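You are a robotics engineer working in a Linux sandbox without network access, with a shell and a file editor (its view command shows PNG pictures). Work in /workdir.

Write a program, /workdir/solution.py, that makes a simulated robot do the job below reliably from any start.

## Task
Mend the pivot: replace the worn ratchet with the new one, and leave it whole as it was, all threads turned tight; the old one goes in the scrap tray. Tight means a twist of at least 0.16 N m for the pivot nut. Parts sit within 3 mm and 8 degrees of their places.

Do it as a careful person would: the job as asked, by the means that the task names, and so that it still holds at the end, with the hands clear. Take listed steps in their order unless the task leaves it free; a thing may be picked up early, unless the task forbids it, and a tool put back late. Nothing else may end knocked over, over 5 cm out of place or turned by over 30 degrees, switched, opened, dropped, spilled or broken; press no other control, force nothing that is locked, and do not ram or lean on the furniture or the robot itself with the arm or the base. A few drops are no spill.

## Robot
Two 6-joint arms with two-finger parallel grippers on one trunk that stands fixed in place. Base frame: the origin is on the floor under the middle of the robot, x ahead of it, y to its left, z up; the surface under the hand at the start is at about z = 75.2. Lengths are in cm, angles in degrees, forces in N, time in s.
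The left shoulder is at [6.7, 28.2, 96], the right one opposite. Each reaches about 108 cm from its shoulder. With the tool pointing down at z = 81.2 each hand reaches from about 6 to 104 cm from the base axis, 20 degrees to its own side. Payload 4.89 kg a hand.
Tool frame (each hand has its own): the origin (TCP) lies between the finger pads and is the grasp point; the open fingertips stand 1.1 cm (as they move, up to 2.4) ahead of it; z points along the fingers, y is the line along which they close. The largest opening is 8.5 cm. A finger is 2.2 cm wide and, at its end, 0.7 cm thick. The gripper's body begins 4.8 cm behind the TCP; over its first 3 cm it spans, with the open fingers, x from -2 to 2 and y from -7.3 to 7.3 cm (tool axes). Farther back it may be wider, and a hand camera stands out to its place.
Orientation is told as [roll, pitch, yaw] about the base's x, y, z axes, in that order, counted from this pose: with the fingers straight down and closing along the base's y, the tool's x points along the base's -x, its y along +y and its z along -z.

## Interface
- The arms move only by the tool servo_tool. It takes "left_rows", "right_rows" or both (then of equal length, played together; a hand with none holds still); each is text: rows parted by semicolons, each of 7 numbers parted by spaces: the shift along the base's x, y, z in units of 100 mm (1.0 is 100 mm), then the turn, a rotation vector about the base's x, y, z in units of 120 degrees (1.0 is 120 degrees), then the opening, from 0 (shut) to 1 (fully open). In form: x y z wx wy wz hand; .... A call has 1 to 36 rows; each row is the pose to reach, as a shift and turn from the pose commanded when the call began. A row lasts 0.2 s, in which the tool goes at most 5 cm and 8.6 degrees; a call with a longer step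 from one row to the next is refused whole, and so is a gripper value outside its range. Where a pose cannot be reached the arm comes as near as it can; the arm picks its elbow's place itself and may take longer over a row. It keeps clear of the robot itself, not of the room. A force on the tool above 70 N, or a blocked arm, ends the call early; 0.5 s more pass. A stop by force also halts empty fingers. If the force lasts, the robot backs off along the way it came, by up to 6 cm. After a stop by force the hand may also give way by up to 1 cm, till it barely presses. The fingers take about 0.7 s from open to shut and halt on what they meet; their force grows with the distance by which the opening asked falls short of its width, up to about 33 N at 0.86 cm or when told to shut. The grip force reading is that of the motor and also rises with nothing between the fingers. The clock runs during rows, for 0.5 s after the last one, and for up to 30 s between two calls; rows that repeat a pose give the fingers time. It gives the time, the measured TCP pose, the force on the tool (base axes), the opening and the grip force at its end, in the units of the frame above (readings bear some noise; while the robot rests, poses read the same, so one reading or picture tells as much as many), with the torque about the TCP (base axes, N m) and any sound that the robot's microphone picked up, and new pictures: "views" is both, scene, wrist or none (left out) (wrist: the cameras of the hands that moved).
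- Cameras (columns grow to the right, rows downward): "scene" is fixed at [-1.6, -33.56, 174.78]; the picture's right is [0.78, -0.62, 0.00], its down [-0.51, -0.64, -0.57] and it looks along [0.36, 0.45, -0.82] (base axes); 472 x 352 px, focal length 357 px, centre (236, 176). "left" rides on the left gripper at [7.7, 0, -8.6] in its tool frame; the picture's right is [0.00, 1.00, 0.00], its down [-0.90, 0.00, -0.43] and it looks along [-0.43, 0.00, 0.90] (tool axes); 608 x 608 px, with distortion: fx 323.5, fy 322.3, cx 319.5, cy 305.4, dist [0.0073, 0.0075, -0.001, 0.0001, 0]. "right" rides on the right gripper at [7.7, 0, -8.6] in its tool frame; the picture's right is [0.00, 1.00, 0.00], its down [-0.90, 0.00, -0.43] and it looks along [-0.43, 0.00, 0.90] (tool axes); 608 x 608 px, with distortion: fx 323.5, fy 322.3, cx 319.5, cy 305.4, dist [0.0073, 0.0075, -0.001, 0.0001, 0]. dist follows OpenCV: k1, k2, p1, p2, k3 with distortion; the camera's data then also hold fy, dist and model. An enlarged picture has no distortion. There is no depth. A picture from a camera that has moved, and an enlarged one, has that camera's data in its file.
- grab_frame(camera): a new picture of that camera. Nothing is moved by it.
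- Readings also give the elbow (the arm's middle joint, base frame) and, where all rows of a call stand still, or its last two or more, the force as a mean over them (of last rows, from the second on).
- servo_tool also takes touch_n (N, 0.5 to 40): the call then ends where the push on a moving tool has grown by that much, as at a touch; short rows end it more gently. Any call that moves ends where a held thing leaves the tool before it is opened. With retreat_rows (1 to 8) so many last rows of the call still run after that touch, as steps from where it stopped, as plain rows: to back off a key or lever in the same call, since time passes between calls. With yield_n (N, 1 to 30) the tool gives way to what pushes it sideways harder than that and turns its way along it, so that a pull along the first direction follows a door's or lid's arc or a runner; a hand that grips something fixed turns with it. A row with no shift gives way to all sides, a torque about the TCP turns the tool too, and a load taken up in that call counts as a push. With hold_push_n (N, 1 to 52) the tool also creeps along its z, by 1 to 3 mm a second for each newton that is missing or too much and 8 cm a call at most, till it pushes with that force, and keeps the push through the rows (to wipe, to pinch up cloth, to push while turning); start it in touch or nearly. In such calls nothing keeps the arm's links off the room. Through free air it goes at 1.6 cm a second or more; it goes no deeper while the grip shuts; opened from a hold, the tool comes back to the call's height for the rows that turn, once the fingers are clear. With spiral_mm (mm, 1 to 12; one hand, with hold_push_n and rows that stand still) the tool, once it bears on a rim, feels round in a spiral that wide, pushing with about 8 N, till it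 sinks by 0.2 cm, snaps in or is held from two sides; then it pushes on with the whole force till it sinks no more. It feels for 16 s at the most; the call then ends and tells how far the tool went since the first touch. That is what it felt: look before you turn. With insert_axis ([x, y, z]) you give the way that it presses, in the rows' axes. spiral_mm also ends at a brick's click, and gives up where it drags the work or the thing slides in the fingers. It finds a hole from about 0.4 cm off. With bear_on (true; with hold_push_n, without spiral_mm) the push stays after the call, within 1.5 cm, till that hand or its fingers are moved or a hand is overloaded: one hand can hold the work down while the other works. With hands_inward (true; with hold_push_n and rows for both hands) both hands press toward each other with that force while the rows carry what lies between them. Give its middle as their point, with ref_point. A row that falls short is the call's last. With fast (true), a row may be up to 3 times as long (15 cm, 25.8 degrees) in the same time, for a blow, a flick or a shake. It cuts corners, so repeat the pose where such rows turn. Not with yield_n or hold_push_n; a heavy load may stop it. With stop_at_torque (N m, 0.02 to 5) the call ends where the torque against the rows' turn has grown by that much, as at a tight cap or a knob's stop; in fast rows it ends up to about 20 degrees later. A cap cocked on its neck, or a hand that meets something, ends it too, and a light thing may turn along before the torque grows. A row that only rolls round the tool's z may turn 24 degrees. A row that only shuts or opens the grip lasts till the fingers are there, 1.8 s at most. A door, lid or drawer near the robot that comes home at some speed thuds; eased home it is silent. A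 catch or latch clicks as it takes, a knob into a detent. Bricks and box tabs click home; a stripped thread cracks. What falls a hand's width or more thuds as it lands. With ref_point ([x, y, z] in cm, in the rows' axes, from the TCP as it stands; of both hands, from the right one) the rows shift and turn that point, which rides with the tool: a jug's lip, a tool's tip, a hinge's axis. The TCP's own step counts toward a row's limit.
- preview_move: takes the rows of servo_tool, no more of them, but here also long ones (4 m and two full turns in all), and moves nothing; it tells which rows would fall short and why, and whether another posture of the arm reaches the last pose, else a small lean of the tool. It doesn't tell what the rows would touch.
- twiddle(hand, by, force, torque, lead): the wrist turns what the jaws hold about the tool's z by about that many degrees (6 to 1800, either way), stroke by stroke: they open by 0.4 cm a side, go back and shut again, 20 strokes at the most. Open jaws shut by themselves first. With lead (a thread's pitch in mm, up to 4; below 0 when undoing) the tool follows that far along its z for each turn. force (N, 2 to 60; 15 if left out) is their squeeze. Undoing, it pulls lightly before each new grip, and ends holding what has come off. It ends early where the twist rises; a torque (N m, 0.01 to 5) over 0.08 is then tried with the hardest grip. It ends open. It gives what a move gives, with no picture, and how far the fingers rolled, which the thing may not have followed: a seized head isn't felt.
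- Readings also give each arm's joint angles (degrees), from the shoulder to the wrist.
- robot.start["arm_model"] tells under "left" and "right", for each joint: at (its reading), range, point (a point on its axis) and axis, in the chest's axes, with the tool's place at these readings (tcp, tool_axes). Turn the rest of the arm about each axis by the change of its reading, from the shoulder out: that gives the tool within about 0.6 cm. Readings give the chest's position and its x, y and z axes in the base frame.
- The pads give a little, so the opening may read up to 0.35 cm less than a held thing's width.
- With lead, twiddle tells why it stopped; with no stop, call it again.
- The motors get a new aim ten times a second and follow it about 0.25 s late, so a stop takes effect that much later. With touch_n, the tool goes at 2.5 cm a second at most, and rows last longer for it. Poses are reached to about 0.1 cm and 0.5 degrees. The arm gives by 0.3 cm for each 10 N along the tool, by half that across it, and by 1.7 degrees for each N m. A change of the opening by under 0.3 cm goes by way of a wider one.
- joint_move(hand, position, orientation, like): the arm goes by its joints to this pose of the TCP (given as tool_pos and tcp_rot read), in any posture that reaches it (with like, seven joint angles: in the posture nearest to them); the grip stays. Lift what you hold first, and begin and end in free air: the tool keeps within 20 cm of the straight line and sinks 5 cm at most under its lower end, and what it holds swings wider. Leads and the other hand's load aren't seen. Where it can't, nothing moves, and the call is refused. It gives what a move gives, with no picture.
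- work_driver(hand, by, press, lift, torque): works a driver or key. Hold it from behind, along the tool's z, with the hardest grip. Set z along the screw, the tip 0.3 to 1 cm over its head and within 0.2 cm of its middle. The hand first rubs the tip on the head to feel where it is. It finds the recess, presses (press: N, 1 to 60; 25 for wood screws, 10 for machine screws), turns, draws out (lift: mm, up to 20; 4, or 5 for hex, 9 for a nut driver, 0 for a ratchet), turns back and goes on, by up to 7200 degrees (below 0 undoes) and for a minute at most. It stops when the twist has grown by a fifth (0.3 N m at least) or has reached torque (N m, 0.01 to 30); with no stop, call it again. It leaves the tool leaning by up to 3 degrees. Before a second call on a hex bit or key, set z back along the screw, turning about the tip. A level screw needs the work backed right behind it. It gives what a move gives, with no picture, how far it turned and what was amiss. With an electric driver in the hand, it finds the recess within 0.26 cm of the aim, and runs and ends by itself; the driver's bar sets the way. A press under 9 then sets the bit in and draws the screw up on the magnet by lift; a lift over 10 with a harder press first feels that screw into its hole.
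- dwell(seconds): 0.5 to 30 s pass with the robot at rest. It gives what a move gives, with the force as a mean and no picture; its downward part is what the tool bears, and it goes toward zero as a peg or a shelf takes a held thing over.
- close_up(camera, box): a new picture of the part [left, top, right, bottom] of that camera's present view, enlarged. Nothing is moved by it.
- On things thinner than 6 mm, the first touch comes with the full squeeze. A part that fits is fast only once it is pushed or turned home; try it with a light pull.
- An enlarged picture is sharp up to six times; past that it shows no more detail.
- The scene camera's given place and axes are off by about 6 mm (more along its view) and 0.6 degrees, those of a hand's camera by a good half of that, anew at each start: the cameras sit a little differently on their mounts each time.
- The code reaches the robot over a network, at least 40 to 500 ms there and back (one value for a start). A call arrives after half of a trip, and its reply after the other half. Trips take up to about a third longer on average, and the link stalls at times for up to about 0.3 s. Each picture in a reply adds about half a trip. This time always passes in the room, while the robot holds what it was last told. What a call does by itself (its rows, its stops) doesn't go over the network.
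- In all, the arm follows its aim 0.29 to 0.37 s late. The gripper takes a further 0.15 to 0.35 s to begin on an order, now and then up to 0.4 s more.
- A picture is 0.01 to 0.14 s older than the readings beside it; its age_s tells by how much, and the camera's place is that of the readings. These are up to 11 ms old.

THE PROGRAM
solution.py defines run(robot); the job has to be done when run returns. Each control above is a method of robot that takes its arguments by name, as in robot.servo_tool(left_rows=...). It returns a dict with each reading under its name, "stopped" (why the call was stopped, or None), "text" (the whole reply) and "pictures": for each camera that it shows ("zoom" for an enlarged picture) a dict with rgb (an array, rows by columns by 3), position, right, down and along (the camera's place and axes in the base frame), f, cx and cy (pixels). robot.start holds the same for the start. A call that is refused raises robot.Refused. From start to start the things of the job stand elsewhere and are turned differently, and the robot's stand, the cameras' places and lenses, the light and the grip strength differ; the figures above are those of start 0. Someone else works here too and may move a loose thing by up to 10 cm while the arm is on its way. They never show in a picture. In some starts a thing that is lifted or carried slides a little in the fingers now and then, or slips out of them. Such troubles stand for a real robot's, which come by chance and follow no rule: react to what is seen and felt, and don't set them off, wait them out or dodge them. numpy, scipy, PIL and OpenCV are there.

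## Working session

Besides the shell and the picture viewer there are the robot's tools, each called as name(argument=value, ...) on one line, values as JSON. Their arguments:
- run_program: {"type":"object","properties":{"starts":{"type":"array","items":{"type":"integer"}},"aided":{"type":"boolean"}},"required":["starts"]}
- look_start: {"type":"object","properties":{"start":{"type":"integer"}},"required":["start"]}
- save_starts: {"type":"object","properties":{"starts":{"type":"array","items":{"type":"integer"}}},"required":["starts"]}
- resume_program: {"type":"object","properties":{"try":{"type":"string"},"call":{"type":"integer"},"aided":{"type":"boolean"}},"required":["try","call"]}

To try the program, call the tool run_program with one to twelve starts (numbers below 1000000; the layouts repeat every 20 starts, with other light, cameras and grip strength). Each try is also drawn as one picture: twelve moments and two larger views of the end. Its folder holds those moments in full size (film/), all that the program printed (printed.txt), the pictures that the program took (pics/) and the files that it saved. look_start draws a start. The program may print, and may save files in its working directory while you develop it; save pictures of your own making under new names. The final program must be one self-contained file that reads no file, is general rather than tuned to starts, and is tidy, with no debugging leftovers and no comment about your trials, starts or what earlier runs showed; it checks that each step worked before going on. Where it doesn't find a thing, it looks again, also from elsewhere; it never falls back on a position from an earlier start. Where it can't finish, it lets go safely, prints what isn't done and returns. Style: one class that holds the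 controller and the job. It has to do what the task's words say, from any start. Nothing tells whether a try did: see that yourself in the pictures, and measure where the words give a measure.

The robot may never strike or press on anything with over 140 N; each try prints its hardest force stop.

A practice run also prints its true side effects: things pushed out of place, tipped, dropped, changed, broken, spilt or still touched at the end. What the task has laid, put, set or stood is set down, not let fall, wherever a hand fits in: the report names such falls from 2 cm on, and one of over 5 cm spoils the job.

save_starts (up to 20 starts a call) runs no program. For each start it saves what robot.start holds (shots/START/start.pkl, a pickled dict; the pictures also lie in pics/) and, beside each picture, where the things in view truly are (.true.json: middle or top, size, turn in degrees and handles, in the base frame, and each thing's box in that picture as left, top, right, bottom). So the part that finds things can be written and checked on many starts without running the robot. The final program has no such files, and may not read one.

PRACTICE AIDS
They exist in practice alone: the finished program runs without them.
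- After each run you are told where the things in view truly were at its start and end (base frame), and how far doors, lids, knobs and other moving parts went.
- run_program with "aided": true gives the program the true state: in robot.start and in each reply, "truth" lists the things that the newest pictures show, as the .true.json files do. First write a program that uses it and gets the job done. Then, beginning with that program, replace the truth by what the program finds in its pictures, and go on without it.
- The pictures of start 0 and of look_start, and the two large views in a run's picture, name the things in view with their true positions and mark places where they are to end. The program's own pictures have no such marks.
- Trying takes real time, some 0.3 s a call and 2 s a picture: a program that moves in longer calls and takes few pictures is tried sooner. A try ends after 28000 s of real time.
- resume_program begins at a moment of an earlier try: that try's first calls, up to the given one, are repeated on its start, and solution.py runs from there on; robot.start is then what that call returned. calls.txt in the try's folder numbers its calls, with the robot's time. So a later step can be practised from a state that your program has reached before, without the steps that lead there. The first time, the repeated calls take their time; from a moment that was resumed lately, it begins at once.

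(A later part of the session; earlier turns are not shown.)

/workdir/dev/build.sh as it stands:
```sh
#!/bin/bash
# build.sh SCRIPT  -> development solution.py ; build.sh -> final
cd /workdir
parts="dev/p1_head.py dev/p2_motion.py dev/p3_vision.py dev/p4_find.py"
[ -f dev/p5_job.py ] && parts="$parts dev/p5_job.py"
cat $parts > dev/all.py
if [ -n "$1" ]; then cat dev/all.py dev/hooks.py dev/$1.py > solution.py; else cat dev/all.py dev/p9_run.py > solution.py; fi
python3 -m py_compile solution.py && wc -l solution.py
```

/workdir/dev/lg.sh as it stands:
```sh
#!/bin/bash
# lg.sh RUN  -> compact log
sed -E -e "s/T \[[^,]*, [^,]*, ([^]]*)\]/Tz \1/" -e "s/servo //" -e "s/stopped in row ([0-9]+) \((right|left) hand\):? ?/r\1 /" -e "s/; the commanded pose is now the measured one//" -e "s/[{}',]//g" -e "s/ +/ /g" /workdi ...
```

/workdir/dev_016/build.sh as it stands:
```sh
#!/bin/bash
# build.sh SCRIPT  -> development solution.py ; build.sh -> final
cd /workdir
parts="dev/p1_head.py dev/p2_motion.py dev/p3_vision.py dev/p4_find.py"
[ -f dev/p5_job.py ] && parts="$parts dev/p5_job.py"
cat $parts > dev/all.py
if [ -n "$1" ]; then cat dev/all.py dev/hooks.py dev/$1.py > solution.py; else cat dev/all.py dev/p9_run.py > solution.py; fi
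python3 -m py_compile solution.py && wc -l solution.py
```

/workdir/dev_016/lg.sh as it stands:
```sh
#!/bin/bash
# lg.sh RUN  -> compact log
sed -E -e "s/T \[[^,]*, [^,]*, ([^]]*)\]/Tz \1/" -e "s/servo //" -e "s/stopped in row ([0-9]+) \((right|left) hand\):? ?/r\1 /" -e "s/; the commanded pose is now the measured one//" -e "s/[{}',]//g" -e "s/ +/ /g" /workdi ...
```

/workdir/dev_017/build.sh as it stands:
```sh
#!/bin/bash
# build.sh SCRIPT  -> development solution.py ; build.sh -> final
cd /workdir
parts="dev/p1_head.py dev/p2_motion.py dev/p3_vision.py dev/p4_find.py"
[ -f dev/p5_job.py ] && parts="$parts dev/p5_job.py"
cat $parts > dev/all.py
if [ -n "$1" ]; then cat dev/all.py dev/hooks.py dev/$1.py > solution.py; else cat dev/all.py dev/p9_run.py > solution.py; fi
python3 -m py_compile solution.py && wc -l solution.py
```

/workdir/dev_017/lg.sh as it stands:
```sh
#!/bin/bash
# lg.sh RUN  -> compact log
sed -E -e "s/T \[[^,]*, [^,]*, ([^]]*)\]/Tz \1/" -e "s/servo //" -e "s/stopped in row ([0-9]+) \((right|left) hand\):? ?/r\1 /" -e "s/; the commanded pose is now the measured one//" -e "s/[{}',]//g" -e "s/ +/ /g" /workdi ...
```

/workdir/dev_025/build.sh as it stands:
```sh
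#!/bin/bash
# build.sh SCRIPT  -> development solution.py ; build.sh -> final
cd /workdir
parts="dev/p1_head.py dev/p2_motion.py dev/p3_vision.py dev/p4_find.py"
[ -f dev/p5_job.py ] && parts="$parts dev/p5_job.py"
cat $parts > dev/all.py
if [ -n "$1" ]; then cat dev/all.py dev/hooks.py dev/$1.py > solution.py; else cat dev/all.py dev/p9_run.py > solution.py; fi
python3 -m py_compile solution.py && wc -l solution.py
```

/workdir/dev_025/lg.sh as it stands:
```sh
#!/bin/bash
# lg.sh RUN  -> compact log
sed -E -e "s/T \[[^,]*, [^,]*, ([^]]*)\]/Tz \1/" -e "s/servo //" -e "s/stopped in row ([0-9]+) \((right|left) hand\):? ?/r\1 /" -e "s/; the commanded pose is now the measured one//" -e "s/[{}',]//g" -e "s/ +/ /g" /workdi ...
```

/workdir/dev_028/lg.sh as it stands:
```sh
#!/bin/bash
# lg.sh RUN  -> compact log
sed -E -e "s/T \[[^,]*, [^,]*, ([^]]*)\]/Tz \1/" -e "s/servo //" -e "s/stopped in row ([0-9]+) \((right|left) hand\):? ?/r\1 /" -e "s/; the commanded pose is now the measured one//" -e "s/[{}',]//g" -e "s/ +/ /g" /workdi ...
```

run_program(starts=[0,1,2,3,4,5,6,7,8,9,10,52], aided=true)

```text
start 0: the program ran to its end; ended at 901 s after 437 calls; force stops 0; side effects: none; picture: runs/041_start0/film.png
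truly, at the start (base frame, cm): new ratchet middle [26.0, -14.0, 76.9], turned -90.0 degrees; visor carrier middle [42.9, 5.6, 104.7], turned -90.0 degrees; pivot cover middle [42.9, 4.4, 105.4], turned -90.0 degrees; pawl middle [42.9, 1.4, 103.6], turned -90.0 degrees; pivot nut middle [42.9, 4.5, 106.3], turned -90.0 degrees; worn ratchet middle [42.9, 4.4, 103.4], turned -90.0 degrees; scrap tray top [27.1, 19.8, 76.2], turned -90.0 degrees; green helmet middle [43.2, 4.2, 91.9], turned -90.0 degrees
truly, at the end (base frame, cm): new ratchet middle [43.0, 4.3, 103.4], turned 120.0 degrees; visor carrier middle [43.0, 5.6, 104.7], turned -91.0 degrees; pivot cover middle [43.0, 4.4, 105.4], turned -90.0 degrees; pawl middle [42.9, 1.3, 103.6], turned -90.0 degrees; pivot nut middle [43.0, 4.4, 106.3], turned 84.0 degrees; worn ratchet middle [26.9, 19.8, 76.5], turned 94.0 degrees; scrap tray top [27.1, 19.8, 76.2], turned -90.0 degrees; divider middle [41.5, -39.7, 78.8], turned 0.0 degrees; green helmet middle [43.2, 4.2, 91.9], turned -90.0 degrees; green cloth middle [30.8, 38.4, 76.9]; pink cloth middle [46.1, 36.2, 76.4]
real 1582.681646347046 clock 900.5 calls 437

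start 1: the program ran to its end; ended at 1510 s after 675 calls; force stops 0; side effects: none; picture: runs/041_start1/film.png
truly, at the start (base frame, cm): new ratchet middle [31.0, -19.0, 76.9], turned -90.0 degrees; visor carrier middle [47.9, 0.6, 104.7], turned -90.0 degrees; pivot cover middle [47.9, -0.6, 105.4], turned -90.0 degrees; pawl middle [47.9, -3.6, 103.6], turned -90.0 degrees; pivot nut middle [47.9, -0.5, 106.3], turned -90.0 degrees; worn ratchet middle [47.9, -0.6, 103.4], turned -90.0 degrees; scrap tray top [32.1, 14.8, 76.2], turned -90.0 degrees; green helmet middle [48.2, -0.8, 91.9], turned -90.0 degrees
truly, at the end (base frame, cm): new ratchet middle [48.5, -0.2, 103.2], turned -15.0 degrees; visor carrier middle [48.5, 1.2, 104.5], turned -86.0 degrees; pivot cover middle [48.7, -0.1, 105.2], turned 109.0 degrees; pawl middle [48.7, -3.1, 103.4], turned -86.0 degrees; pivot nut middle [48.7, 0.0, 106.1], turned 85.0 degrees; worn ratchet middle [32.0, 14.9, 76.5], turned 135.0 degrees; scrap tray top [32.1, 14.8, 76.2], turned -90.0 degrees; green cloth middle [35.8, 33.4, 76.9]; green helmet middle [48.1, -0.6, 91.7], turned -86.0 degrees; divider middle [46.5, -44.7, 78.8], turned 0.0 degrees
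real 2329.568111181259 clock 1509.2 calls 675

start 2: the program ran to its end; ended at 775 s after 363 calls; force stops 0; side effects: scrap tray was pushed out of place; pivot arm is still touched; scrap tray is still touched; picture: runs/041_start2/film.png
truly, at the start (base frame, cm): new ratchet middle [31.0, -29.0, 76.9], turned -90.0 degrees; visor carrier middle [47.9, -9.4, 104.7], turned -90.0 degrees; pivot cover middle [47.9, -10.6, 105.4], turned -90.0 degrees; pawl middle [47.9, -13.6, 103.6], turned -90.0 degrees; pivot nut middle [47.9, -10.5, 106.3], turned -90.0 degrees; worn ratchet middle [47.9, -10.6, 103.4], turned -90.0 degrees; scrap tray top [32.1, 4.8, 76.2], turned -90.0 degrees; green helmet middle [48.2, -10.8, 91.9], turned -90.0 degrees
truly, at the end (base frame, cm): new ratchet middle [31.0, -29.0, 76.9], turned -90.0 degrees; damper ring middle [47.9, -10.6, 104.1], turned -90.0 degrees; visor carrier middle [53.5, 33.6, 81.5], turned 94.0 degrees; pivot cover middle [52.2, -62.3, 75.3], turned -134.0 degrees; pawl middle [47.9, -13.6, 103.6], turned -90.0 degrees; pivot nut middle [61.3, -58.2, 75.5], turned -158.0 degrees; worn ratchet middle [47.9, -10.6, 103.4], turned -90.0 degrees; scrap tray top [50.1, 36.5, 77.9], turned -90.0 degrees; scrap tray middle [49.5, 36.5, 78.7], turned -90.0 degrees; wax tin middle [50.5, 45.0, 75.8], turned -90.0 degrees; pink cloth middle [51.1, 21.2, 76.4]; purple cloth middle [66.6, 23.4, 77.1]; green cloth middle [35.8, 23.4, 76.9]; yellow mailer right inner wall middle [44.1, 53.7, 75.1], turned to -0.0 degrees (shut 90.0, open 0.0); yellow mailer right wall top middle [44.1, 56.9, 75.1], turned to -0.0 degrees (shut 90.0, open 0.0); yellow mailer right back ear middle [51.5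, 61.5, 75.1], turned to 0.0 degrees (shut 90.0, open 0.0)
truly, parts that move: yellow mailer right inner wall turns from 90 (shut) to 0 (open) degrees: -0 at the start, -0 to -0 on the way, -0 at the end; yellow mailer right wall top turns from 90 (shut) to 0 (open) degrees: -0 at the start, -0 to -0 on the way, -0 at the end; yellow mailer right back ear turns from 90 (shut) to 0 (open) degrees: 0 at the start, 0 to 0 on the way, 0 at the end; yellow mailer right outer wall turns from 90 (shut) to 0 (open) degrees: -0 at the start, -0 to -0 on the way, -0 at the end
EXC RuntimeError('the left hand met something on its way down')
real 1412.1051695346832 clock 774.7 calls 363

start 3: the program ran to its end; ended at 1340 s after 578 calls; force stops 0; side effects: none; picture: runs/041_start3/film.png
truly, at the start (base frame, cm): new ratchet middle [26.0, -19.0, 76.9], turned -90.0 degrees; visor carrier middle [42.9, 0.6, 104.7], turned -90.0 degrees; pivot cover middle [42.9, -0.6, 105.4], turned -90.0 degrees; pawl middle [42.9, -3.6, 103.6], turned -90.0 degrees; pivot nut middle [42.9, -0.5, 106.3], turned -90.0 degrees; worn ratchet middle [42.9, -0.6, 103.4], turned -90.0 degrees; scrap tray top [27.1, 14.8, 76.2], turned -90.0 degrees; green helmet middle [43.2, -0.8, 91.9], turned -90.0 degrees
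truly, at the end (base frame, cm): new ratchet middle [43.0, -1.1, 103.4], turned 76.0 degrees; visor carrier middle [43.0, 0.0, 104.7], turned -89.0 degrees; pivot cover middle [43.1, -1.2, 105.4], turned -161.0 degrees; pawl middle [43.0, -4.1, 103.4], turned -89.0 degrees; pivot nut middle [43.0, -1.2, 106.3], turned 177.0 degrees; worn ratchet middle [26.8, 14.8, 76.5], turned 135.0 degrees; scrap tray top [27.1, 14.8, 76.2], turned -90.0 degrees; green helmet middle [43.2, -0.7, 91.8], turned -89.0 degrees; green cloth middle [30.8, 33.4, 76.9]; divider middle [41.5, -44.7, 78.8], turned 0.0 degrees; pink cloth middle [46.1, 31.2, 76.4]
real 2154.085990667343 clock 1339.1 calls 578

start 4: the program ran to its end; ended at 1551 s after 677 calls; force stops 0; side effects: none; picture: runs/041_start4/film.png
truly, at the start (base frame, cm): new ratchet middle [31.0, -14.0, 76.9], turned -90.0 degrees; visor carrier middle [47.9, 5.6, 104.7], turned -90.0 degrees; pivot cover middle [47.9, 4.4, 105.4], turned -90.0 degrees; pawl middle [47.9, 1.4, 103.6], turned -90.0 degrees; pivot nut middle [47.9, 4.5, 106.3], turned -90.0 degrees; worn ratchet middle [47.9, 4.4, 103.4], turned -90.0 degrees; scrap tray top [32.1, 19.8, 76.2], turned -90.0 degrees; green helmet middle [48.2, 4.2, 91.9], turned -90.0 degrees
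truly, at the end (base frame, cm): new ratchet middle [48.1, 4.4, 103.4], turned -131.0 degrees; visor carrier middle [48.1, 5.8, 104.6], turned -89.0 degrees; pivot cover middle [48.2, 4.5, 105.3], turned -89.0 degrees; pawl middle [48.2, 1.5, 103.5], turned -88.0 degrees; pivot nut middle [48.2, 4.5, 106.2], turned 153.0 degrees; worn ratchet middle [32.0, 19.7, 76.5], turned 106.0 degrees; scrap tray top [32.1, 19.8, 76.2], turned -90.0 degrees; green cloth middle [35.8, 38.4, 76.9]; divider middle [46.5, -39.7, 78.8], turned 0.0 degrees; green helmet middle [48.2, 4.3, 91.8], turned -88.0 degrees
truly, parts that move: yellow mailer right inner wall turns from 90 (shut) to 0 (open) degrees: -0 at the start, -0 to -0 on the way, -0 at the end
real 2399.6676771640778 clock 1550.0 calls 677

start 5: the program ran to its end; ended at 1689 s after 993 calls; force stops 0; side effects: none; picture: runs/041_start5/film.png
truly, at the start (base frame, cm): new ratchet middle [31.0, -19.0, 76.9], turned -90.0 degrees; visor carrier middle [47.9, 0.6, 104.7], turned -90.0 degrees; pivot cover middle [47.9, -0.6, 105.4], turned -90.0 degrees; pawl middle [47.9, -3.6, 103.6], turned -90.0 degrees; pivot nut middle [47.9, -0.5, 106.3], turned -90.0 degrees; worn ratchet middle [47.9, -0.6, 103.4], turned -90.0 degrees; scrap tray top [32.1, 14.8, 76.2], turned -90.0 degrees; green helmet middle [48.2, -0.8, 91.9], turned -90.0 degrees
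truly, at the end (base frame, cm): new ratchet middle [47.8, -0.7, 103.4], turned -58.0 degrees; visor carrier middle [47.8, 0.5, 104.7], turned -86.0 degrees; pivot cover middle [47.8, -0.8, 105.4], turned -83.0 degrees; pawl middle [48.1, -3.8, 103.5], turned -86.0 degrees; worn ratchet middle [31.8, 14.9, 76.5], turned 153.0 degrees; scrap tray top [32.1, 14.8, 76.2], turned -90.0 degrees; divider middle [46.5, -44.7, 78.8], turned 1.0 degrees; cloth caddy middle [52.0, -34.3, 77.0], turned -90.0 degrees; divider stand middle [46.5, -44.7, 76.0], turned -90.0 degrees; green helmet middle [48.2, -0.7, 91.8], turned -86.0 degrees; cradle board middle [45.0, -1.0, 77.6], turned -90.0 degrees; green cloth middle [35.8, 33.4, 76.9]; pivot leaflet middle [74.5, -1.0, 89.0], turned -90.0 degrees
EXC RuntimeError('the pivot nut is not where it was')
real 2577.247500896454 clock 1688.4 calls 993

start 6: the program ran to its end; ended at 979 s after 467 calls; force stops 0; side effects: none; picture: runs/041_start6/film.png
truly, at the start (base frame, cm): new ratchet middle [31.0, -29.0, 76.9], turned -90.0 degrees; visor carrier middle [47.9, -9.4, 104.7], turned -90.0 degrees; pivot cover middle [47.9, -10.6, 105.4], turned -90.0 degrees; pawl middle [47.9, -13.6, 103.6], turned -90.0 degrees; pivot nut middle [47.9, -10.5, 106.3], turned -90.0 degrees; worn ratchet middle [47.9, -10.6, 103.4], turned -90.0 degrees; scrap tray top [32.1, 4.8, 76.2], turned -90.0 degrees; green helmet middle [48.2, -10.8, 91.9], turned -90.0 degrees
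truly, at the end (base frame, cm): new ratchet middle [48.0, -10.7, 103.4], turned -1.0 degrees; damper ring middle [47.9, -10.7, 104.1], turned -113.0 degrees; visor carrier middle [48.0, -9.5, 104.7], turned -91.0 degrees; pivot cover middle [48.0, -10.7, 105.4], turned -109.0 degrees; pawl middle [47.9, -13.7, 103.5], turned -90.0 degrees; pivot nut middle [48.0, -10.7, 106.3], turned 176.0 degrees; worn ratchet middle [32.0, 4.9, 76.5], turned 135.0 degrees; scrap tray top [32.1, 4.8, 76.2], turned -90.0 degrees; green helmet middle [48.2, -10.8, 91.9], turned -90.0 degrees; green cloth middle [35.8, 23.4, 76.9]
real 1616.9852929115295 clock 978.1 calls 467

start 7: the program ran to its end; ended at 1225 s after 645 calls; force stops 0; side effects: none; picture: runs/041_start7/film.png
truly, at the start (base frame, cm): new ratchet middle [26.0, -19.0, 76.9], turned -90.0 degrees; visor carrier middle [42.9, 0.6, 104.7], turned -90.0 degrees; pivot cover middle [42.9, -0.6, 105.4], turned -90.0 degrees; pawl middle [42.9, -3.6, 103.6], turned -90.0 degrees; pivot nut middle [42.9, -0.5, 106.3], turned -90.0 degrees; worn ratchet middle [42.9, -0.6, 103.4], turned -90.0 degrees; scrap tray top [27.1, 14.8, 76.2], turned -90.0 degrees; green helmet middle [43.2, -0.8, 91.9], turned -90.0 degrees
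truly, at the end (base frame, cm): new ratchet middle [42.9, -0.7, 103.4], turned -2.0 degrees; visor carrier middle [43.0, 0.5, 104.7], turned -91.0 degrees; pivot cover middle [43.0, -0.7, 105.4], turned -21.0 degrees; pawl middle [42.9, -3.7, 103.6], turned -90.0 degrees; pivot nut middle [42.9, -0.7, 106.3], turned -154.0 degrees; worn ratchet middle [26.8, 14.9, 76.5], turned 135.0 degrees; scrap tray top [27.1, 14.8, 76.2], turned -90.0 degrees; green helmet middle [43.2, -0.8, 91.9], turned -90.0 degrees; green cloth middle [30.8, 33.4, 76.9]; divider middle [41.5, -44.5, 78.8], turned 0.0 degrees; pink cloth middle [46.1, 31.2, 76.4]
real 2049.4787011146545 clock 1224.8 calls 645

start 8: the program ran to its end; ended at 1060 s after 528 calls; force stops 0; side effects: none; picture: runs/041_start8/film.png
truly, at the start (base frame, cm): new ratchet middle [31.0, -14.0, 76.9], turned -90.0 degrees; visor carrier middle [47.9, 5.6, 104.7], turned -90.0 degrees; pivot cover middle [47.9, 4.4, 105.4], turned -90.0 degrees; pawl middle [47.9, 1.4, 103.6], turned -90.0 degrees; pivot nut middle [47.9, 4.5, 106.3], turned -90.0 degrees; worn ratchet middle [47.9, 4.4, 103.4], turned -90.0 degrees; scrap tray top [32.1, 19.8, 76.2], turned -90.0 degrees; green helmet middle [48.2, 4.2, 91.9], turned -90.0 degrees
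truly, at the end (base frame, cm): new ratchet middle [48.0, 4.3, 103.4], turned 0.0 degrees; visor carrier middle [48.1, 5.5, 104.7], turned -90.0 degrees; pivot cover middle [48.1, 4.3, 105.4], turned 23.0 degrees; pawl middle [48.0, 1.3, 103.5], turned -90.0 degrees; pivot nut middle [48.1, 4.3, 106.3], turned -154.0 degrees; worn ratchet middle [32.1, 19.8, 76.5], turned 136.0 degrees; scrap tray top [32.1, 19.8, 76.2], turned -90.0 degrees; green cloth middle [35.8, 38.4, 76.9]; divider middle [46.5, -39.7, 78.8], turned 0.0 degrees; green helmet middle [48.2, 4.2, 91.8], turned -90.0 degrees
real 1718.0011973381042 clock 1059.9 calls 528

start 9: the program ran to its end; ended at 848 s after 383 calls; force stops 0; side effects: none; picture: runs/041_start9/film.png
truly, at the start (base frame, cm): new ratchet middle [31.0, -19.0, 76.9], turned -90.0 degrees; visor carrier middle [47.9, 0.6, 104.7], turned -90.0 degrees; pivot cover middle [47.9, -0.6, 105.4], turned -90.0 degrees; pawl middle [47.9, -3.6, 103.6], turned -90.0 degrees; pivot nut middle [47.9, -0.5, 106.3], turned -90.0 degrees; worn ratchet middle [47.9, -0.6, 103.4], turned -90.0 degrees; scrap tray top [32.1, 14.8, 76.2], turned -90.0 degrees; green helmet middle [48.2, -0.8, 91.9], turned -90.0 degrees
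truly, at the end (base frame, cm): new ratchet middle [47.9, -0.6, 103.4], turned 16.0 degrees; damper ring middle [48.0, -0.7, 104.0], turned -90.0 degrees; visor carrier middle [48.0, 0.6, 104.7], turned -91.0 degrees; pivot cover middle [48.0, -0.7, 105.4], turned -81.0 degrees; pawl middle [47.9, -3.7, 103.6], turned -90.0 degrees; pivot nut middle [48.0, -0.6, 106.3], turned -166.0 degrees; worn ratchet middle [32.2, 14.9, 76.5], turned 95.0 degrees; scrap tray top [32.1, 14.8, 76.2], turned -90.0 degrees; green cloth middle [35.8, 33.4, 76.9]; green helmet middle [48.2, -0.8, 91.9], turned -90.0 degrees; divider middle [46.5, -44.7, 78.8], turned 0.0 degrees
truly, parts that move: yellow mailer right inner wall turns from 90 (shut) to 0 (open) degrees: -0 at the start, -0 to -0 on the way, -0 at the end
real 1435.7582650184631 clock 848.0 calls 383

start 10: the program ran to its end; ended at 976 s after 514 calls; force stops 0; side effects: none; picture: runs/041_start10/film.png
truly, at the start (base frame, cm): new ratchet middle [31.0, -14.0, 76.9], turned -90.0 degrees; visor carrier middle [47.9, 5.6, 104.7], turned -90.0 degrees; pivot cover middle [47.9, 4.4, 105.4], turned -90.0 degrees; pawl middle [47.9, 1.4, 103.6], turned -90.0 degrees; pivot nut middle [47.9, 4.5, 106.3], turned -90.0 degrees; worn ratchet middle [47.9, 4.4, 103.4], turned -90.0 degrees; scrap tray top [32.1, 19.8, 76.2], turned -90.0 degrees; green helmet middle [48.2, 4.2, 91.9], turned -90.0 degrees
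truly, at the end (base frame, cm): new ratchet middle [47.8, 4.4, 103.4], turned 0.0 degrees; damper ring middle [53.9, -39.7, 75.3], turned 106.0 degrees; visor carrier middle [44.9, -47.7, 75.3], turned -90.0 degrees; pivot cover middle [62.0, -44.2, 75.3], turned -88.0 degrees; pawl middle [47.9, 1.4, 103.6], turned -90.0 degrees; pivot nut middle [56.7, -28.2, 75.9], turned 153.0 degrees; worn ratchet middle [32.0, 19.9, 76.5], turned 88.0 degrees; scrap tray top [32.1, 19.8, 76.2], turned -90.0 degrees; divider middle [46.6, -40.9, 78.9], turned 16.0 degrees; divider stand middle [46.8, -40.8, 76.0], turned -75.0 degrees; cloth caddy middle [52.3, -29.8, 77.0], turned -91.0 degrees; green helmet middle [48.2, 4.2, 91.9], turned -90.0 degrees; green cloth middle [35.8, 38.4, 76.9]; cradle board middle [45.0, 4.0, 77.6], turned -90.0 degrees
truly, parts that move: yellow mailer right inner wall turns from 90 (shut) to 0 (open) degrees: -0 at the start, -0 to -0 on the way, -0 at the end
EXC RuntimeError('the fingers did not close on the damper ring')
real 1557.354148864746 clock 975.1 calls 514

start 52: the program ran to its end; ended at 1572 s after 963 calls; force stops 0; side effects: helmet green is still touched; picture: runs/041_start52/film.png
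truly, at the start (base frame, cm): new ratchet middle [31.0, -19.0, 76.9], turned -90.0 degrees; visor carrier middle [47.9, 0.7, 104.7], turned -90.0 degrees; pivot cover middle [47.9, -0.6, 105.4], turned -90.0 degrees; pawl middle [47.9, -3.6, 103.6], turned -90.0 degrees; pivot nut middle [47.9, -0.5, 106.3], turned -90.0 degrees; worn ratchet middle [47.9, -0.6, 103.4], turned -90.0 degrees; scrap tray top [32.1, 14.8, 76.2], turned -90.0 degrees; green helmet middle [48.2, -0.8, 91.9], turned -90.0 degrees
truly, at the end (base frame, cm): new ratchet middle [31.0, -19.0, 76.9], turned -90.0 degrees; damper ring middle [48.2, -0.6, 104.0], turned -89.0 degrees; visor carrier middle [48.2, 0.7, 104.6], turned -89.0 degrees; pivot cover middle [48.2, -0.6, 105.3], turned -89.0 degrees; pawl middle [48.1, -3.6, 103.5], turned -89.0 degrees; pivot nut middle [61.2, -4.9, 77.0], turned -120.0 degrees; worn ratchet middle [48.1, -0.6, 103.4], turned -89.0 degrees; scrap tray top [32.1, 14.8, 76.2], turned -90.0 degrees; pivot leaflet middle [74.5, -1.0, 89.0], turned -90.0 degrees; green helmet middle [48.2, -0.8, 91.8], turned -89.0 degrees; cradle board middle [45.0, -1.0, 77.6], turned -90.0 degrees; cloth caddy middle [52.0, -33.2, 77.0], turned -90.0 degrees; scrap tray middle [32.1, 14.8, 77.2], turned -90.0 degrees; pink cloth middle [51.1, 31.2, 76.4]; purple cloth middle [66.6, 33.4, 77.1]; divider middle [46.5, -44.7, 78.8], turned 0.0 degrees
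EXC RuntimeError('a finger met something beside the pivot nut')
real 2484.061140537262 clock 1571.3 calls 963
```

```bash
cd /workdir; dev/build.sh; python3 dev/drops.py 041
```

```text
1647 solution.py
041_start0
  #156 damper ring from [  6. -21. -10.] -> ([6.1, -19.3, 1.6], 'tilt', 23) 
  #198 worn ratchet from [-16.  15. -21.] -> ([-14.8, 16.4, 1.5], 'tilt', 0) 
  #239 new ratchet from [-14. -20. -10.] -> ([-15.5, -22.1, 1.1], 'tilt', 180)  | a finger met something beside new +
041_start1
  #107 pivot nut from [  8. -28. -16.] -> ([8.8, -32.8, 0.9], 'tilt', 180) 
  #139 visor carrier from [  0. -26. -17.] -> ([-0.9, -22.5, 3.0], 'tilt', 42) 
  #192 damper ring from [  2. -38. -17.] -> ([1.2, -34.1, 0.7], 'tilt', 0) 
  #251 damper ring from [0. 0. 7.] -> ([-1.4, -2.8, 29.1], 'tilt', 145) 
  #290 damper ring from [  1. -21. -11.] -> ([3.8, -23.0, 1.8], 'tilt', 63)  | a finger met something beside damp
  #364 visor carrier from [ -4. -28. -16.] -> ([-5.0, -34.3, 0.7], 'tilt', 0) 
  #404 pivot cover from [ 3. -9.  6.] -> ([5.0, -20.1, 2.2], 'tilt', 154)  | a finger met something beside pivo | fingers did not close on pivot cov
  #505 pivot cover from [  2. -48. -17.] -> ([4.1, -50.8, 0.3], 'tilt', 180)  | a finger met something beside pivo+
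  #580 pivot nut from [  8. -36. -17.] -> ([8.4, -33.6, 0.9], 'tilt', 180)  | fingers did not close on nut.
041_start2
  #119 pivot cover from [  2. -19.  -1.] -> ([-1.7, -22.1, 3.2], 'tilt', 104)  | a finger met something beside pivo | fingers did not close on pivot cov | (hand): held thing left tool; comm
  #202 visor carrier from [-0. -4.  9.] -> ([-9.7, 12.9, 2.1], 'tilt', 51)  | left hand met something on its way+++++++++
041_start3
  #111 pivot nut from [  3. -11.   5.] -> ([9.8, -16.8, 1.3], 'tilt', 0) 
  #162 damper ring from [  4. -18.  -2.] -> ([2.6, -16.7, 1.1], 'tilt', 0) 
  #201 new ratchet from [ -5. -23. -15.] -> ([-5.0, -22.1, 2.7], 'tilt', 90)  | a finger met something beside new + | new ratchet is not where it was.
  #337 damper ring from [  3. -21.   9.] -> ([2.7, -19.4, 1.7], 'tilt', 148) 
  #416 pivot cover from [  8. -27. -17.] -> ([6.5, -32.0, 0.7], 'tilt', 180) 
  #458 pivot nut from [ 10. -19.   9.] -> ([8.0, -15.1, 2.0], 'tilt', 90) 
041_start4
  #107 pivot nut from [  6. -21.  -8.] -> ([6.1, -20.8, 1.7], 'tilt', 20)  | a finger met something beside pivo | (hand): held thing left tool; comm
  #211 worn ratchet from [ -4.  23. -17.] -> ([-3.2, 25.8, 0.5], 'tilt', 5) 
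  #259 new ratchet from [ 0. -1.  7.] -> ([17.3, -9.4, 1.5], 'tilt', 143)  | a finger met something beside new  | hand met something on its way down+ | a finger met something beside new  | hand met something on its way down | fingers did not close on new ratch
  #541 pivot nut from [  5. -18.  -3.] -> ([13.6, -12.7, 1.3], 'tilt', 180) 
  #589 pivot nut from [ -9. -50. -17.] -> ([-7.5, -48.6, 0.5], 'tilt', 180) 
041_start5
  #113 pivot nut from [  3. -11.   5.] -> ([8.8, -16.8, 1.3], 'tilt', 0) 
  #166 damper ring from [  6. -33. -17.] -> ([5.4, -27.7, 0.7], 'tilt', 0) 
  #207 new ratchet from [ -8. -22. -11.] -> ([-11.8, -19.2, 1.1], 'tilt', 0) 
  #270 visor carrier from [ 0. -4.  9.] -> ([3.6, -21.1, 1.7], 'tilt', 23)  | a finger met something beside viso++
  #401 visor carrier from [  7. -45. -17.] -> ([5.2, -48.4, 0.3], 'tilt', 0)  | a finger met something beside pivo | (hand): held thing left tool; comm | pivot nut is not where it was.+
  #611 pivot nut from [ 11. -24.   9.] -> ([11.7, -23.0, 1.1], 'tilt', 154)  | fingers did not close on pivot nut+ | pivot nut is not where it was.++ | fingers did not close on pivot nut
  ! pivot nut is not where it was
041_start6
  #121 pivot cover from [  3. -22.  -9.] -> ([9.4, -21.2, 1.1], 'tilt', 180) 
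  #155 damper ring from [-1. -8.  6.] -> ([0.0, -2.1, 29.3], 'tilt', 9) 
  #241 damper ring from [ -6. -51. -17.] -> ([-5.7, -51.3, 0.3], 'tilt', 0) 
  #338 pivot nut from [  7. -21. -13.] -> ([8.1, -12.6, 1.3], 'tilt', 0) 
  #385 pivot nut from [ -2. -29. -17.] -> ([-1.9, -31.5, 0.9], 'tilt', 0) 
041_start7
  #123 pivot cover from [ 0. -4.  8.] -> ([0.0, 0.1, 30.4], 'tilt', 1) 
  #151 visor carrier from [ -2. -16.   5.] -> ([5.6, -14.3, 1.1], 'tilt', 180) 
  #271 visor carrier from [ -5. -42. -17.] -> ([-5.6, -53.0, 0.3], 'tilt', 180) 
  #310 pivot cover from [ 1. -9.  7.] -> ([27.7, -48.1, 0.3], 'tilt', 180) 
  #508 pivot nut from [  3. -10.   5.] -> ([7.2, -19.9, 1.3], 'tilt', 0)  | a finger met something beside pivo
041_start8
  #114 pivot nut from [ 11. -38. -16.] -> ([10.0, -33.4, 0.9], 'tilt', 0) 
  #237 damper ring from [  2. -22. -15.] -> ([-0.8, -29.3, 1.6], 'tilt', 90) 
  #278 damper ring from [ 1. -6.  7.] -> ([0.1, -16.5, 1.1], 'tilt', 0) 
  #379 pivot cover from [ 12. -40. -17.] -> ([13.1, -47.5, 0.3], 'tilt', 180)  | a finger met something beside pivo
041_start9
  #172 worn ratchet from [ -3.  24. -17.] -> ([-0.1, 25.4, 0.7], 'tilt', 7) 
  #296 pivot nut from [  9. -26. -17.] -> ([9.2, -28.6, 0.9], 'tilt', 0) 
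041_start10
  #107 pivot nut from [  9. -34. -16.] -> ([8.5, -31.1, 0.9], 'tilt', 0) 
  #172 worn ratchet from [ 1. 15.  2.] -> ([4.6, 25.0, 0.5], 'tilt', 180) 
  #240 damper ring from [  5. -38. -17.] -> ([6.0, -42.7, 0.9], 'tilt', 146)  | hand met something on its way down | damper ring is not where it was. | a finger met something beside damp+ | hand met something on its way down | damper ring is not where it was. | damper ring is nowhere to be seen. | a finger met something beside damp | fingers did not close on damper ri | damper ring is not where it was.
  ! fingers did not close on damper ri
041_start52
  #109 pivot nut from [  6. -19.  -5.] -> ([13.4, -4.4, 2.0], 'tilt', 90)  | a finger met something beside pivo+ | hand met something on its way down | a finger met something beside pivo | hand met something on its way down | pivot nut is not where it was. | hand met something on its way down+ | a finger met something beside pivo | hand met something on its way down
  ! a finger met something beside pivo
```

```bash
cd /workdir; dev/lg.sh 041_start2 200 | sed -n '/^#202 /,/^#250 /p' | cut -c1-210 | head -70
```

```text
#202 t=398 r [46.8 -18.99 111.29] [1.3 0.5 90.1] F [-0.3 -0.3 -1.0] Tz 0.03 o 5.75 g 0.0 heard: thud
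DROP visor carrier from [-0. -4. 9.]
Trying again: let go of the visor carrier on purpose.
#203 t=399 r [48.02 -9.12 111.72] [0.0 0.1 90.1] F [-0.1 -0.4 0.9] Tz 0.03 o 6.15 g 0.0 
 see v[204] visor carrier: match 0.35 support 0.37 [ 47.954 -10.849 104.523] hd 74.7 tilt [1.9 1.9] 
#205 t=401 r [48.1 -9.77 124.0] [0.0 -0.1 90.1] F [-1.0 -0.2 -0.4] Tz 0.01 o 8.5 g 0.0 
 changes v52 v206 [[0.0 5.0] [5.0 7.0] [1.0 14.0] [-19.0 26.0] [16.0 24.0] [32.0 30.0] [-6.0 24.0] [32.0 25.0]]
 guesses v207 ref 52 visor carrier at [0. 0. 1.8] 0 cpu 5.6 
 guesses v208 ref 52 visor carrier at [ 0.2 -0.8 0.7] 0 cpu 4.4 
 guesses v209 ref 52 visor carrier at [2.7 0.5 0.7] 1 cpu 4.1 
#210 t=417 r [40.85 -9.7 123.98] [-0.1 0.0 90.1] F [0.4 -1.1 -0.6] Tz 0.01 o 8.5 g 0.1 
#212 t=418 r [47.93 -9.57 123.84] [0.1 0.0 90.1] F [-0.2 0.0 -0.7] Tz -0.02 o 8.5 g 0.1 
 see v[209 211] visor carrier: match 0.22 support 0.26 [ 49.39 -10.111 101.186] hd -117.5 tilt [ 53.7 -19.8] 
 guesses v213 ref 52 visor carrier at [0.3 4.1 0.2] 1 cpu 4.5 
#214 t=424 r [40.7 -9.64 123.81] [-0.1 0.0 90.1] F [-0.1 -0.2 0.0] Tz -0.01 o 8.5 g 0.1 
#216 t=426 r [47.95 -9.61 123.93] [0.1 -0.1 90.1] F [0.0 -0.6 0.6] Tz 0.01 o 8.5 g 0.1 
 guesses v217 ref 52 visor carrier at [-19. 26.3 -26.7] 2 cpu 5.4 (truth array([ -9.7 12.9 -26. ]) 51)
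#218 t=433 r [34.02 -9.72 124.0] [-0.1 0.0 90.1] F [0.2 -0.3 -0.3] Tz -0.02 o 8.5 g 0.1 
#220 t=435 r [48.0 -9.7 124.02] [0.1 0.0 90.1] F [0.2 0.0 0.0] Tz 0.01 o 8.5 g 0.0 
 guesses v221 ref 52 visor carrier at [ 15.8 24.5 -26.7] 0 cpu 8.0 
 guesses v222 ref 52 visor carrier at [ -6.2 23.9 -26.7] 5 cpu 6.5 (truth array([ -9.7 12.9 -26. ]) 51)
#223 t=451 r [33.93 -9.78 123.97] [-0.1 0.0 90.1] F [0.4 0.1 1.0] Tz -0.02 o 8.5 g 0.0 
#225 t=453 r [47.93 -9.64 124.0] [0.1 -0.1 90.1] F [0.7 0.3 -0.3] Tz 0.0 o 8.5 g 0.1 
 see v[222 224] visor carrier: match 0.38 support 0.22 [38.412 13.933 75.688] hd -59.6 tilt [-7.1 49.9] (truth [38.2 2.3 77.1] 106.0 51)
 see v[222 224] visor carrier: match 0.32 support 0.21 [38.914 13.604 76.461] hd 65.6 tilt [-4.4 49.9] (truth [38.2 2.3 77.1] 106.0 51)
 see v[222 224] visor carrier: match 0.29 support 0.14 [40.117 15.404 74.684] hd 170.2 tilt [-4.9 49.8] (truth [38.2 2.3 77.1] 106.0 51)
 see v[222 224] visor carrier: match 0.38 support 0.19 [38.552 15.251 75.767] hd 147.3 tilt [-22.3 45.1] (truth [38.2 2.3 77.1] 106.0 51)
#226 t=456 r [53.78 -32.58 111.91] [0.1 0.3 89.7] F [0.3 -0.2 -0.4] Tz 0.0 o 8.5 g 0.2 
 changes v60 v227 [[0.0 -44.0] [3.0 -23.0]]
 guesses v228 ref 60 visor carrier at [ 0.1 -43.6 -26.7] 5 cpu 8.5 
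#229 t=467 r [42.81 -32.48 111.7] [0.0 0.4 89.6] F [-0.2 1.1 0.2] Tz 0.03 o 8.5 g 0.0 
#231 t=468 r [53.76 -32.62 111.87] [0.1 0.0 89.7] F [0.3 -0.3 0.2] Tz 0.0 o 8.5 g 0.1 
 see v[228 230] visor carrier: match 0.75 support 0.33 [ 45.555 -52.63 77.518] hd 1.6 tilt [ -2.5 -51.7] 
 see v[228 230] visor carrier: match 0.41 support 0.22 [ 44.666 -54.031 72.558] hd 119.3 tilt [-11.5 -54.7] 
 guesses v232 ref 60 visor carrier at [ 3.1 -23.4 -26.7] 0 cpu 5.2 
#233 t=476 r [33.02 -29.72 111.94] [-0.2 0.1 89.7] F [-0.9 0.8 -0.7] Tz -0.01 o 8.5 g 0.1 
 changes v64 v234 [[-3.0 -40.0] [6.0 -40.0] [-11.0 13.0] [17.0 -40.0] [-15.0 -41.0]]
 guesses v235 ref 64 visor carrier at [ -3.3 -40.3 -26.7] 5 cpu 4.8 (truth array([ -9.7 12.9 -26. ]) 51)
#236 t=483 r [43.98 -29.89 111.71] [0.1 0.0 90.2] F [0.1 -0.1 0.4] Tz 0.03 o 8.5 g 0.1 
#238 t=484 r [32.93 -29.52 111.89] [-0.2 0.0 90.2] F [0.5 -0.3 -0.6] Tz -0.02 o 8.5 g 0.1 
 see v[235 237] visor carrier: match 0.50 support 0.15 [ 40.183 -49.727 79.549] hd -173.6 tilt [ -0.3 -54.8] (truth [38.2 2.3 77.1] 106.0 51)
 see v[235 237] visor carrier: match 0.57 support 0.33 [ 47.333 -50.631 75.696] hd 178.4 tilt [ -0.2 -54.8] (truth [38.2 2.3 77.1] 106.0 51)
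 guesses v239 ref 64 visor carrier at [ 6.3 -40.3 -26.7] 5 cpu 6.0 (truth array([ -9.7 12.9 -26. ]) 51)
#240 t=492 r [43.99 -29.54 111.93] [0.0 0.1 90.2] F [0.5 0.5 0.3] Tz -0.02 o 8.5 g 0.0 
#242 t=494 r [32.99 -29.6 111.95] [-0.2 0.0 90.2] F [0.1 1.4 -0.1] Tz 0.02 o 8.5 g 0.0 
 see v[239 241] visor carrier: match 0.48 support 0.06 [ 51.744 -50.183 78.58 ] hd 4.2 tilt [ 0.9 -54.6] (truth [38.2 2.3 77.1] 106.0 51)
 guesses v243 ref 64 visor carrier at [-13. -7.5 -3.7] 0 cpu 4.6 (truth array([ -9.7 12.9 -26. ]) 51)
 guesses v244 ref 64 visor carrier at [ 17.1 -40.3 -26.7] 5 cpu 5.5 (truth array([ -9.7 12.9 -26. ]) 51)
#245 t=506 r [43.89 -29.57 111.91] [0.1 0.0 90.2] F [0.4 0.4 -0.4] Tz -0.01 o 8.5 g 0.2 
#247 t=507 r [32.8 -29.62 111.9] [-0.2 0.0 89.6] F [0.0 0.3 -1.1] Tz -0.01 o 8.5 g 0.1 
 see v[244 246] visor carrier: match 0.09 support 0.08 [ 67.836 -49.053 73.273] hd 91.5 tilt [ 44.5 -16.5] (truth [38.2 2.3 77.1] 106.0 51)
 see v[244 246] visor carrier: match 0.10 support 0.08 [ 67.589 -46.156 76.247] hd -127.5 tilt [ 41. -18.3] (truth [38.2 2.3 77.1] 106.0 51)
 guesses v248 ref 64 visor carrier at [-14.9 -40.5 -26.7] 5 cpu 4.9 (truth array([ -9.7 12.9 -26. ]) 51)
#249 t=514 r [43.98 -29.62 111.99] [0.1 0.0 89.7] F [0.1 -1.0 -0.2] Tz 0.02 o 8.5 g 0.0 
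#251 t=516 r [32.99 -29.57 111.75] [-0.1 0.0 89.6] F [-1.6 0.2 -0.1] Tz -0.02 o 8.5 g 0.2 
 see v[248 250] visor carrier: match 0.52 support 0.45 [ 32.8 -51.421 72.227] hd 169.9 tilt [ -0.1 -54.7] (truth [38.2 2.3 77.1] 106.0 51)
 see v[248 250] visor carrier: match 0.55 support 0.49 [ 32.463 -49.773 77.518] hd -163.5 tilt [ -0.1 -54.7] (truth [38.2 2.3 77.1] 106.0 51)
#252 t=518 r [27.7 -12.59 111.85] [-0.1 0.0 90.1] F [0.2 -0.3 0.0] Tz 0.01 o 8.5 g 0.1 
 changes v62 v253 [[-9.0 12.0]]
 guesses v254 ref 62 visor carrier at [-13.7 3.8 -9.2] 5 cpu 6.4 (truth array([ -9.7 12.9 -26. ]) 51)
#255 t=526 r [27.73 -19.25 111.71] [-0.1 -0.4 90.1] F [0.4 -0.7 -0.3] Tz 0.0 o 8.5 g 0.0 
#257 t=527 r [27.72 -12.6 111.99] [-0.1 0.2 90.1] F [0.1 0.8 0.3] Tz -0.02 o 8.5 g 0.1 
 see v[254 256] visor carrier: match 0.69 support 0.40 [33.933 -5.104 91.477] hd 23.6 tilt [55.5 -1. ] (truth [38.2 2.3 77.1] 106.0 51)
 see v[254 256] visor carrier: match 0.48 support 0.43 [33.197 -6.927 94.482] hd -110.5 tilt [55. 1.7] (truth [38.2 2.3 77.1] 106.0 51)
 see v[254 256] visor carrier: match 0.47 support 0.42 [32.878 -8.135 95.788] hd -117.4 tilt [55.5 1.4] (truth [38.2 2.3 77.1] 106.0 51)
 see v[254 256] visor carrier: match 0.64 support 0.41 [33.885 -4.123 91.632] hd -21.1 tilt [55.6 -1.1] (truth [38.2 2.3 77.1] 106.0 51)
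#258 t=531 r [36.02 -38.66 120.05] [0.2 0.2 0.2] F [0.5 -0.2 -0.2] Tz -0.02 o 8.5 g 0.0 
#259 t=535 l [27.76 -8.76 111.86] [-0.2 0.0 -89.7] F [-0.5 0.5 0.3] Tz 0.01 o 8.5 g 0.2 
 changes v49 v260 [[-10.0 12.0] [-27.0 13.0]]
 guesses v261 ref 49 visor carrier at [ -9.5 11.9 -26.7] 5 cpu 8.8 (truth array([ -9.7 12.9 -26. ]) 51)
```

```bash
cd /workdir; dev/lg.sh 041_start5 200 | sed -n '/step 11/,$p' | grep -E "Trying|RECOG|plan |DROP|parking|g [1-9][0-9]" | cut -c1-170 | head -90
```

```text
Trying again: a finger met something beside the pivot nut.
 RECOGNISED pivot nut [ 56.6 -17.2 76.4] lean 1 (truth [56.6 -17.3 76.3] 0)
 plan pivot nut [ 8.866 -16.446 -27.218] right 109 12 0.0
#536 t=1104 r [56.67 -17.44 78.43] [0.0 -11.6 109.1] F [0.0 0.2 -0.3] Tz -0.01 o 2.55 g 41.5 
#537 t=1106 r [56.73 -17.77 80.14] [0.0 -11.6 109.1] F [0.2 0.3 -0.3] Tz 0.03 o 0.0 g 33.2 touch_n: 8.0 STOP r7 the held thing left the tool 
Trying again: r7 the held thing left the tool.
 RECOGNISED pivot nut [ 52.9 -27.9 81.1] lean 87 (truth [56.7 -17.3 76.3] 0)
 plan pivot nut [ 5.063 -27.679 -21.988] right 90 0 0.0
Trying again: the pivot nut is not where it was.
 RECOGNISED pivot nut [ 37.9 -27.9 80.6] lean 88 (truth [56.7 -17.3 76.3] 0)
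 plan pivot nut [ -9.929 -27.708 -22.539] right 94 0 0.0
Trying again: the pivot nut is not where it was.
 RECOGNISED pivot nut [ 56.6 -17.3 76.6] lean 1 (truth [56.7 -17.3 76.3] 0)
 plan pivot nut [ 8.778 -16.556 -27.003] right -71 -36 0.0
#607 t=1199 r [56.71 -17.93 78.57] [-0.3 35.9 -71.2] F [0.0 0.5 1.0] Tz 0.0 o 2.48 g 42.3 
#608 t=1201 r [57.19 -18.85 80.01] [-0.3 35.9 -71.1] F [0.4 0.4 -0.4] Tz 0.01 o 2.43 g 41.2 touch_n: 8.0 
 parking pivot nut [ 9.025 -56.335 -27.252] 90.0
#609 t=1204 r [59.34 -24.97 88.59] [-0.3 35.9 -71.2] F [-0.1 0.1 0.0] Tz 0.0 o 2.43 g 41.9 
#610 t=1206 r [59.2 -24.82 112.31] [-0.3 35.9 -71.2] F [0.8 0.0 -0.7] Tz 0.0 o 2.43 g 42.1 
DROP pivot nut from [ 11. -24. 9.]
Trying again: let go of the pivot nut on purpose.
 RECOGNISED pivot nut [ 69.4 -28.3 78. ] lean 69 (truth [59.4 -23.7 76.1] 154)
 plan pivot nut [ 21.666 -28.116 -25.303] right 94 0 0.7
#686 t=1309 r [70.03 -27.37 78.79] [-0.5 0.0 94.2] F [0.6 -1.2 -0.3] Tz 0.01 o 0.0 g 31.1 
Trying again: the fingers did not close on the pivot nut.
 RECOGNISED pivot nut [ 35.9 -28.8 78.8] lean 69 (truth [59.4 -23.7 76.1] 154)
 plan pivot nut [-11.863 -28.602 -24.512] right 90 0 0.0
#756 t=1389 r [35.32 -28.23 78.43] [0.0 0.0 89.8] F [-0.5 0.8 -1.1] Tz 0.04 o 0.0 g 31.5 
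Trying again: the fingers did not close on the pivot nut.
 RECOGNISED pivot nut [ 41.5 -40.7 74.3] lean 63 (truth [59.4 -23.7 76.1] 154)
 plan pivot nut [ -6.329 -40.495 -29.037] right 1 0 0.0
Trying again: the pivot nut is not where it was.
 RECOGNISED pivot nut [ 55.6 -23.5 70.5] lean 51 (truth [59.4 -23.7 76.1] 154)
 plan pivot nut [ 7.829 -23.151 -32.936] right 90 0 0.0
Trying again: the pivot nut is not where it was.
 RECOGNISED pivot nut [ 51.8 -27.9 81.4] lean 88 (truth [59.4 -23.7 76.1] 154)
 plan pivot nut [ 4.044 -27.679 -21.71 ] right 90 36 0.0
Trying again: the pivot nut is not where it was.
 RECOGNISED pivot nut [ 38.6 -27.9 81. ] lean 87 (truth [59.4 -23.7 76.1] 154)
 plan pivot nut [ -9.192 -27.745 -22.16 ] right 0 0 0.0
#968 t=1661 r [41.17 -26.5 81.55] [-0.2 0.0 0.4] F [0.0 -0.2 0.0] Tz 0.01 o 0.0 g 34.0 
Trying again: the fingers did not close on the pivot nut.
 RECOGNISED pivot nut [ 51.3 -39.6 75.5] lean 85 (truth [59.4 -23.7 76.1] 154)
 plan pivot nut [ 3.541 -39.428 -27.612] right 90 0 0.0
```

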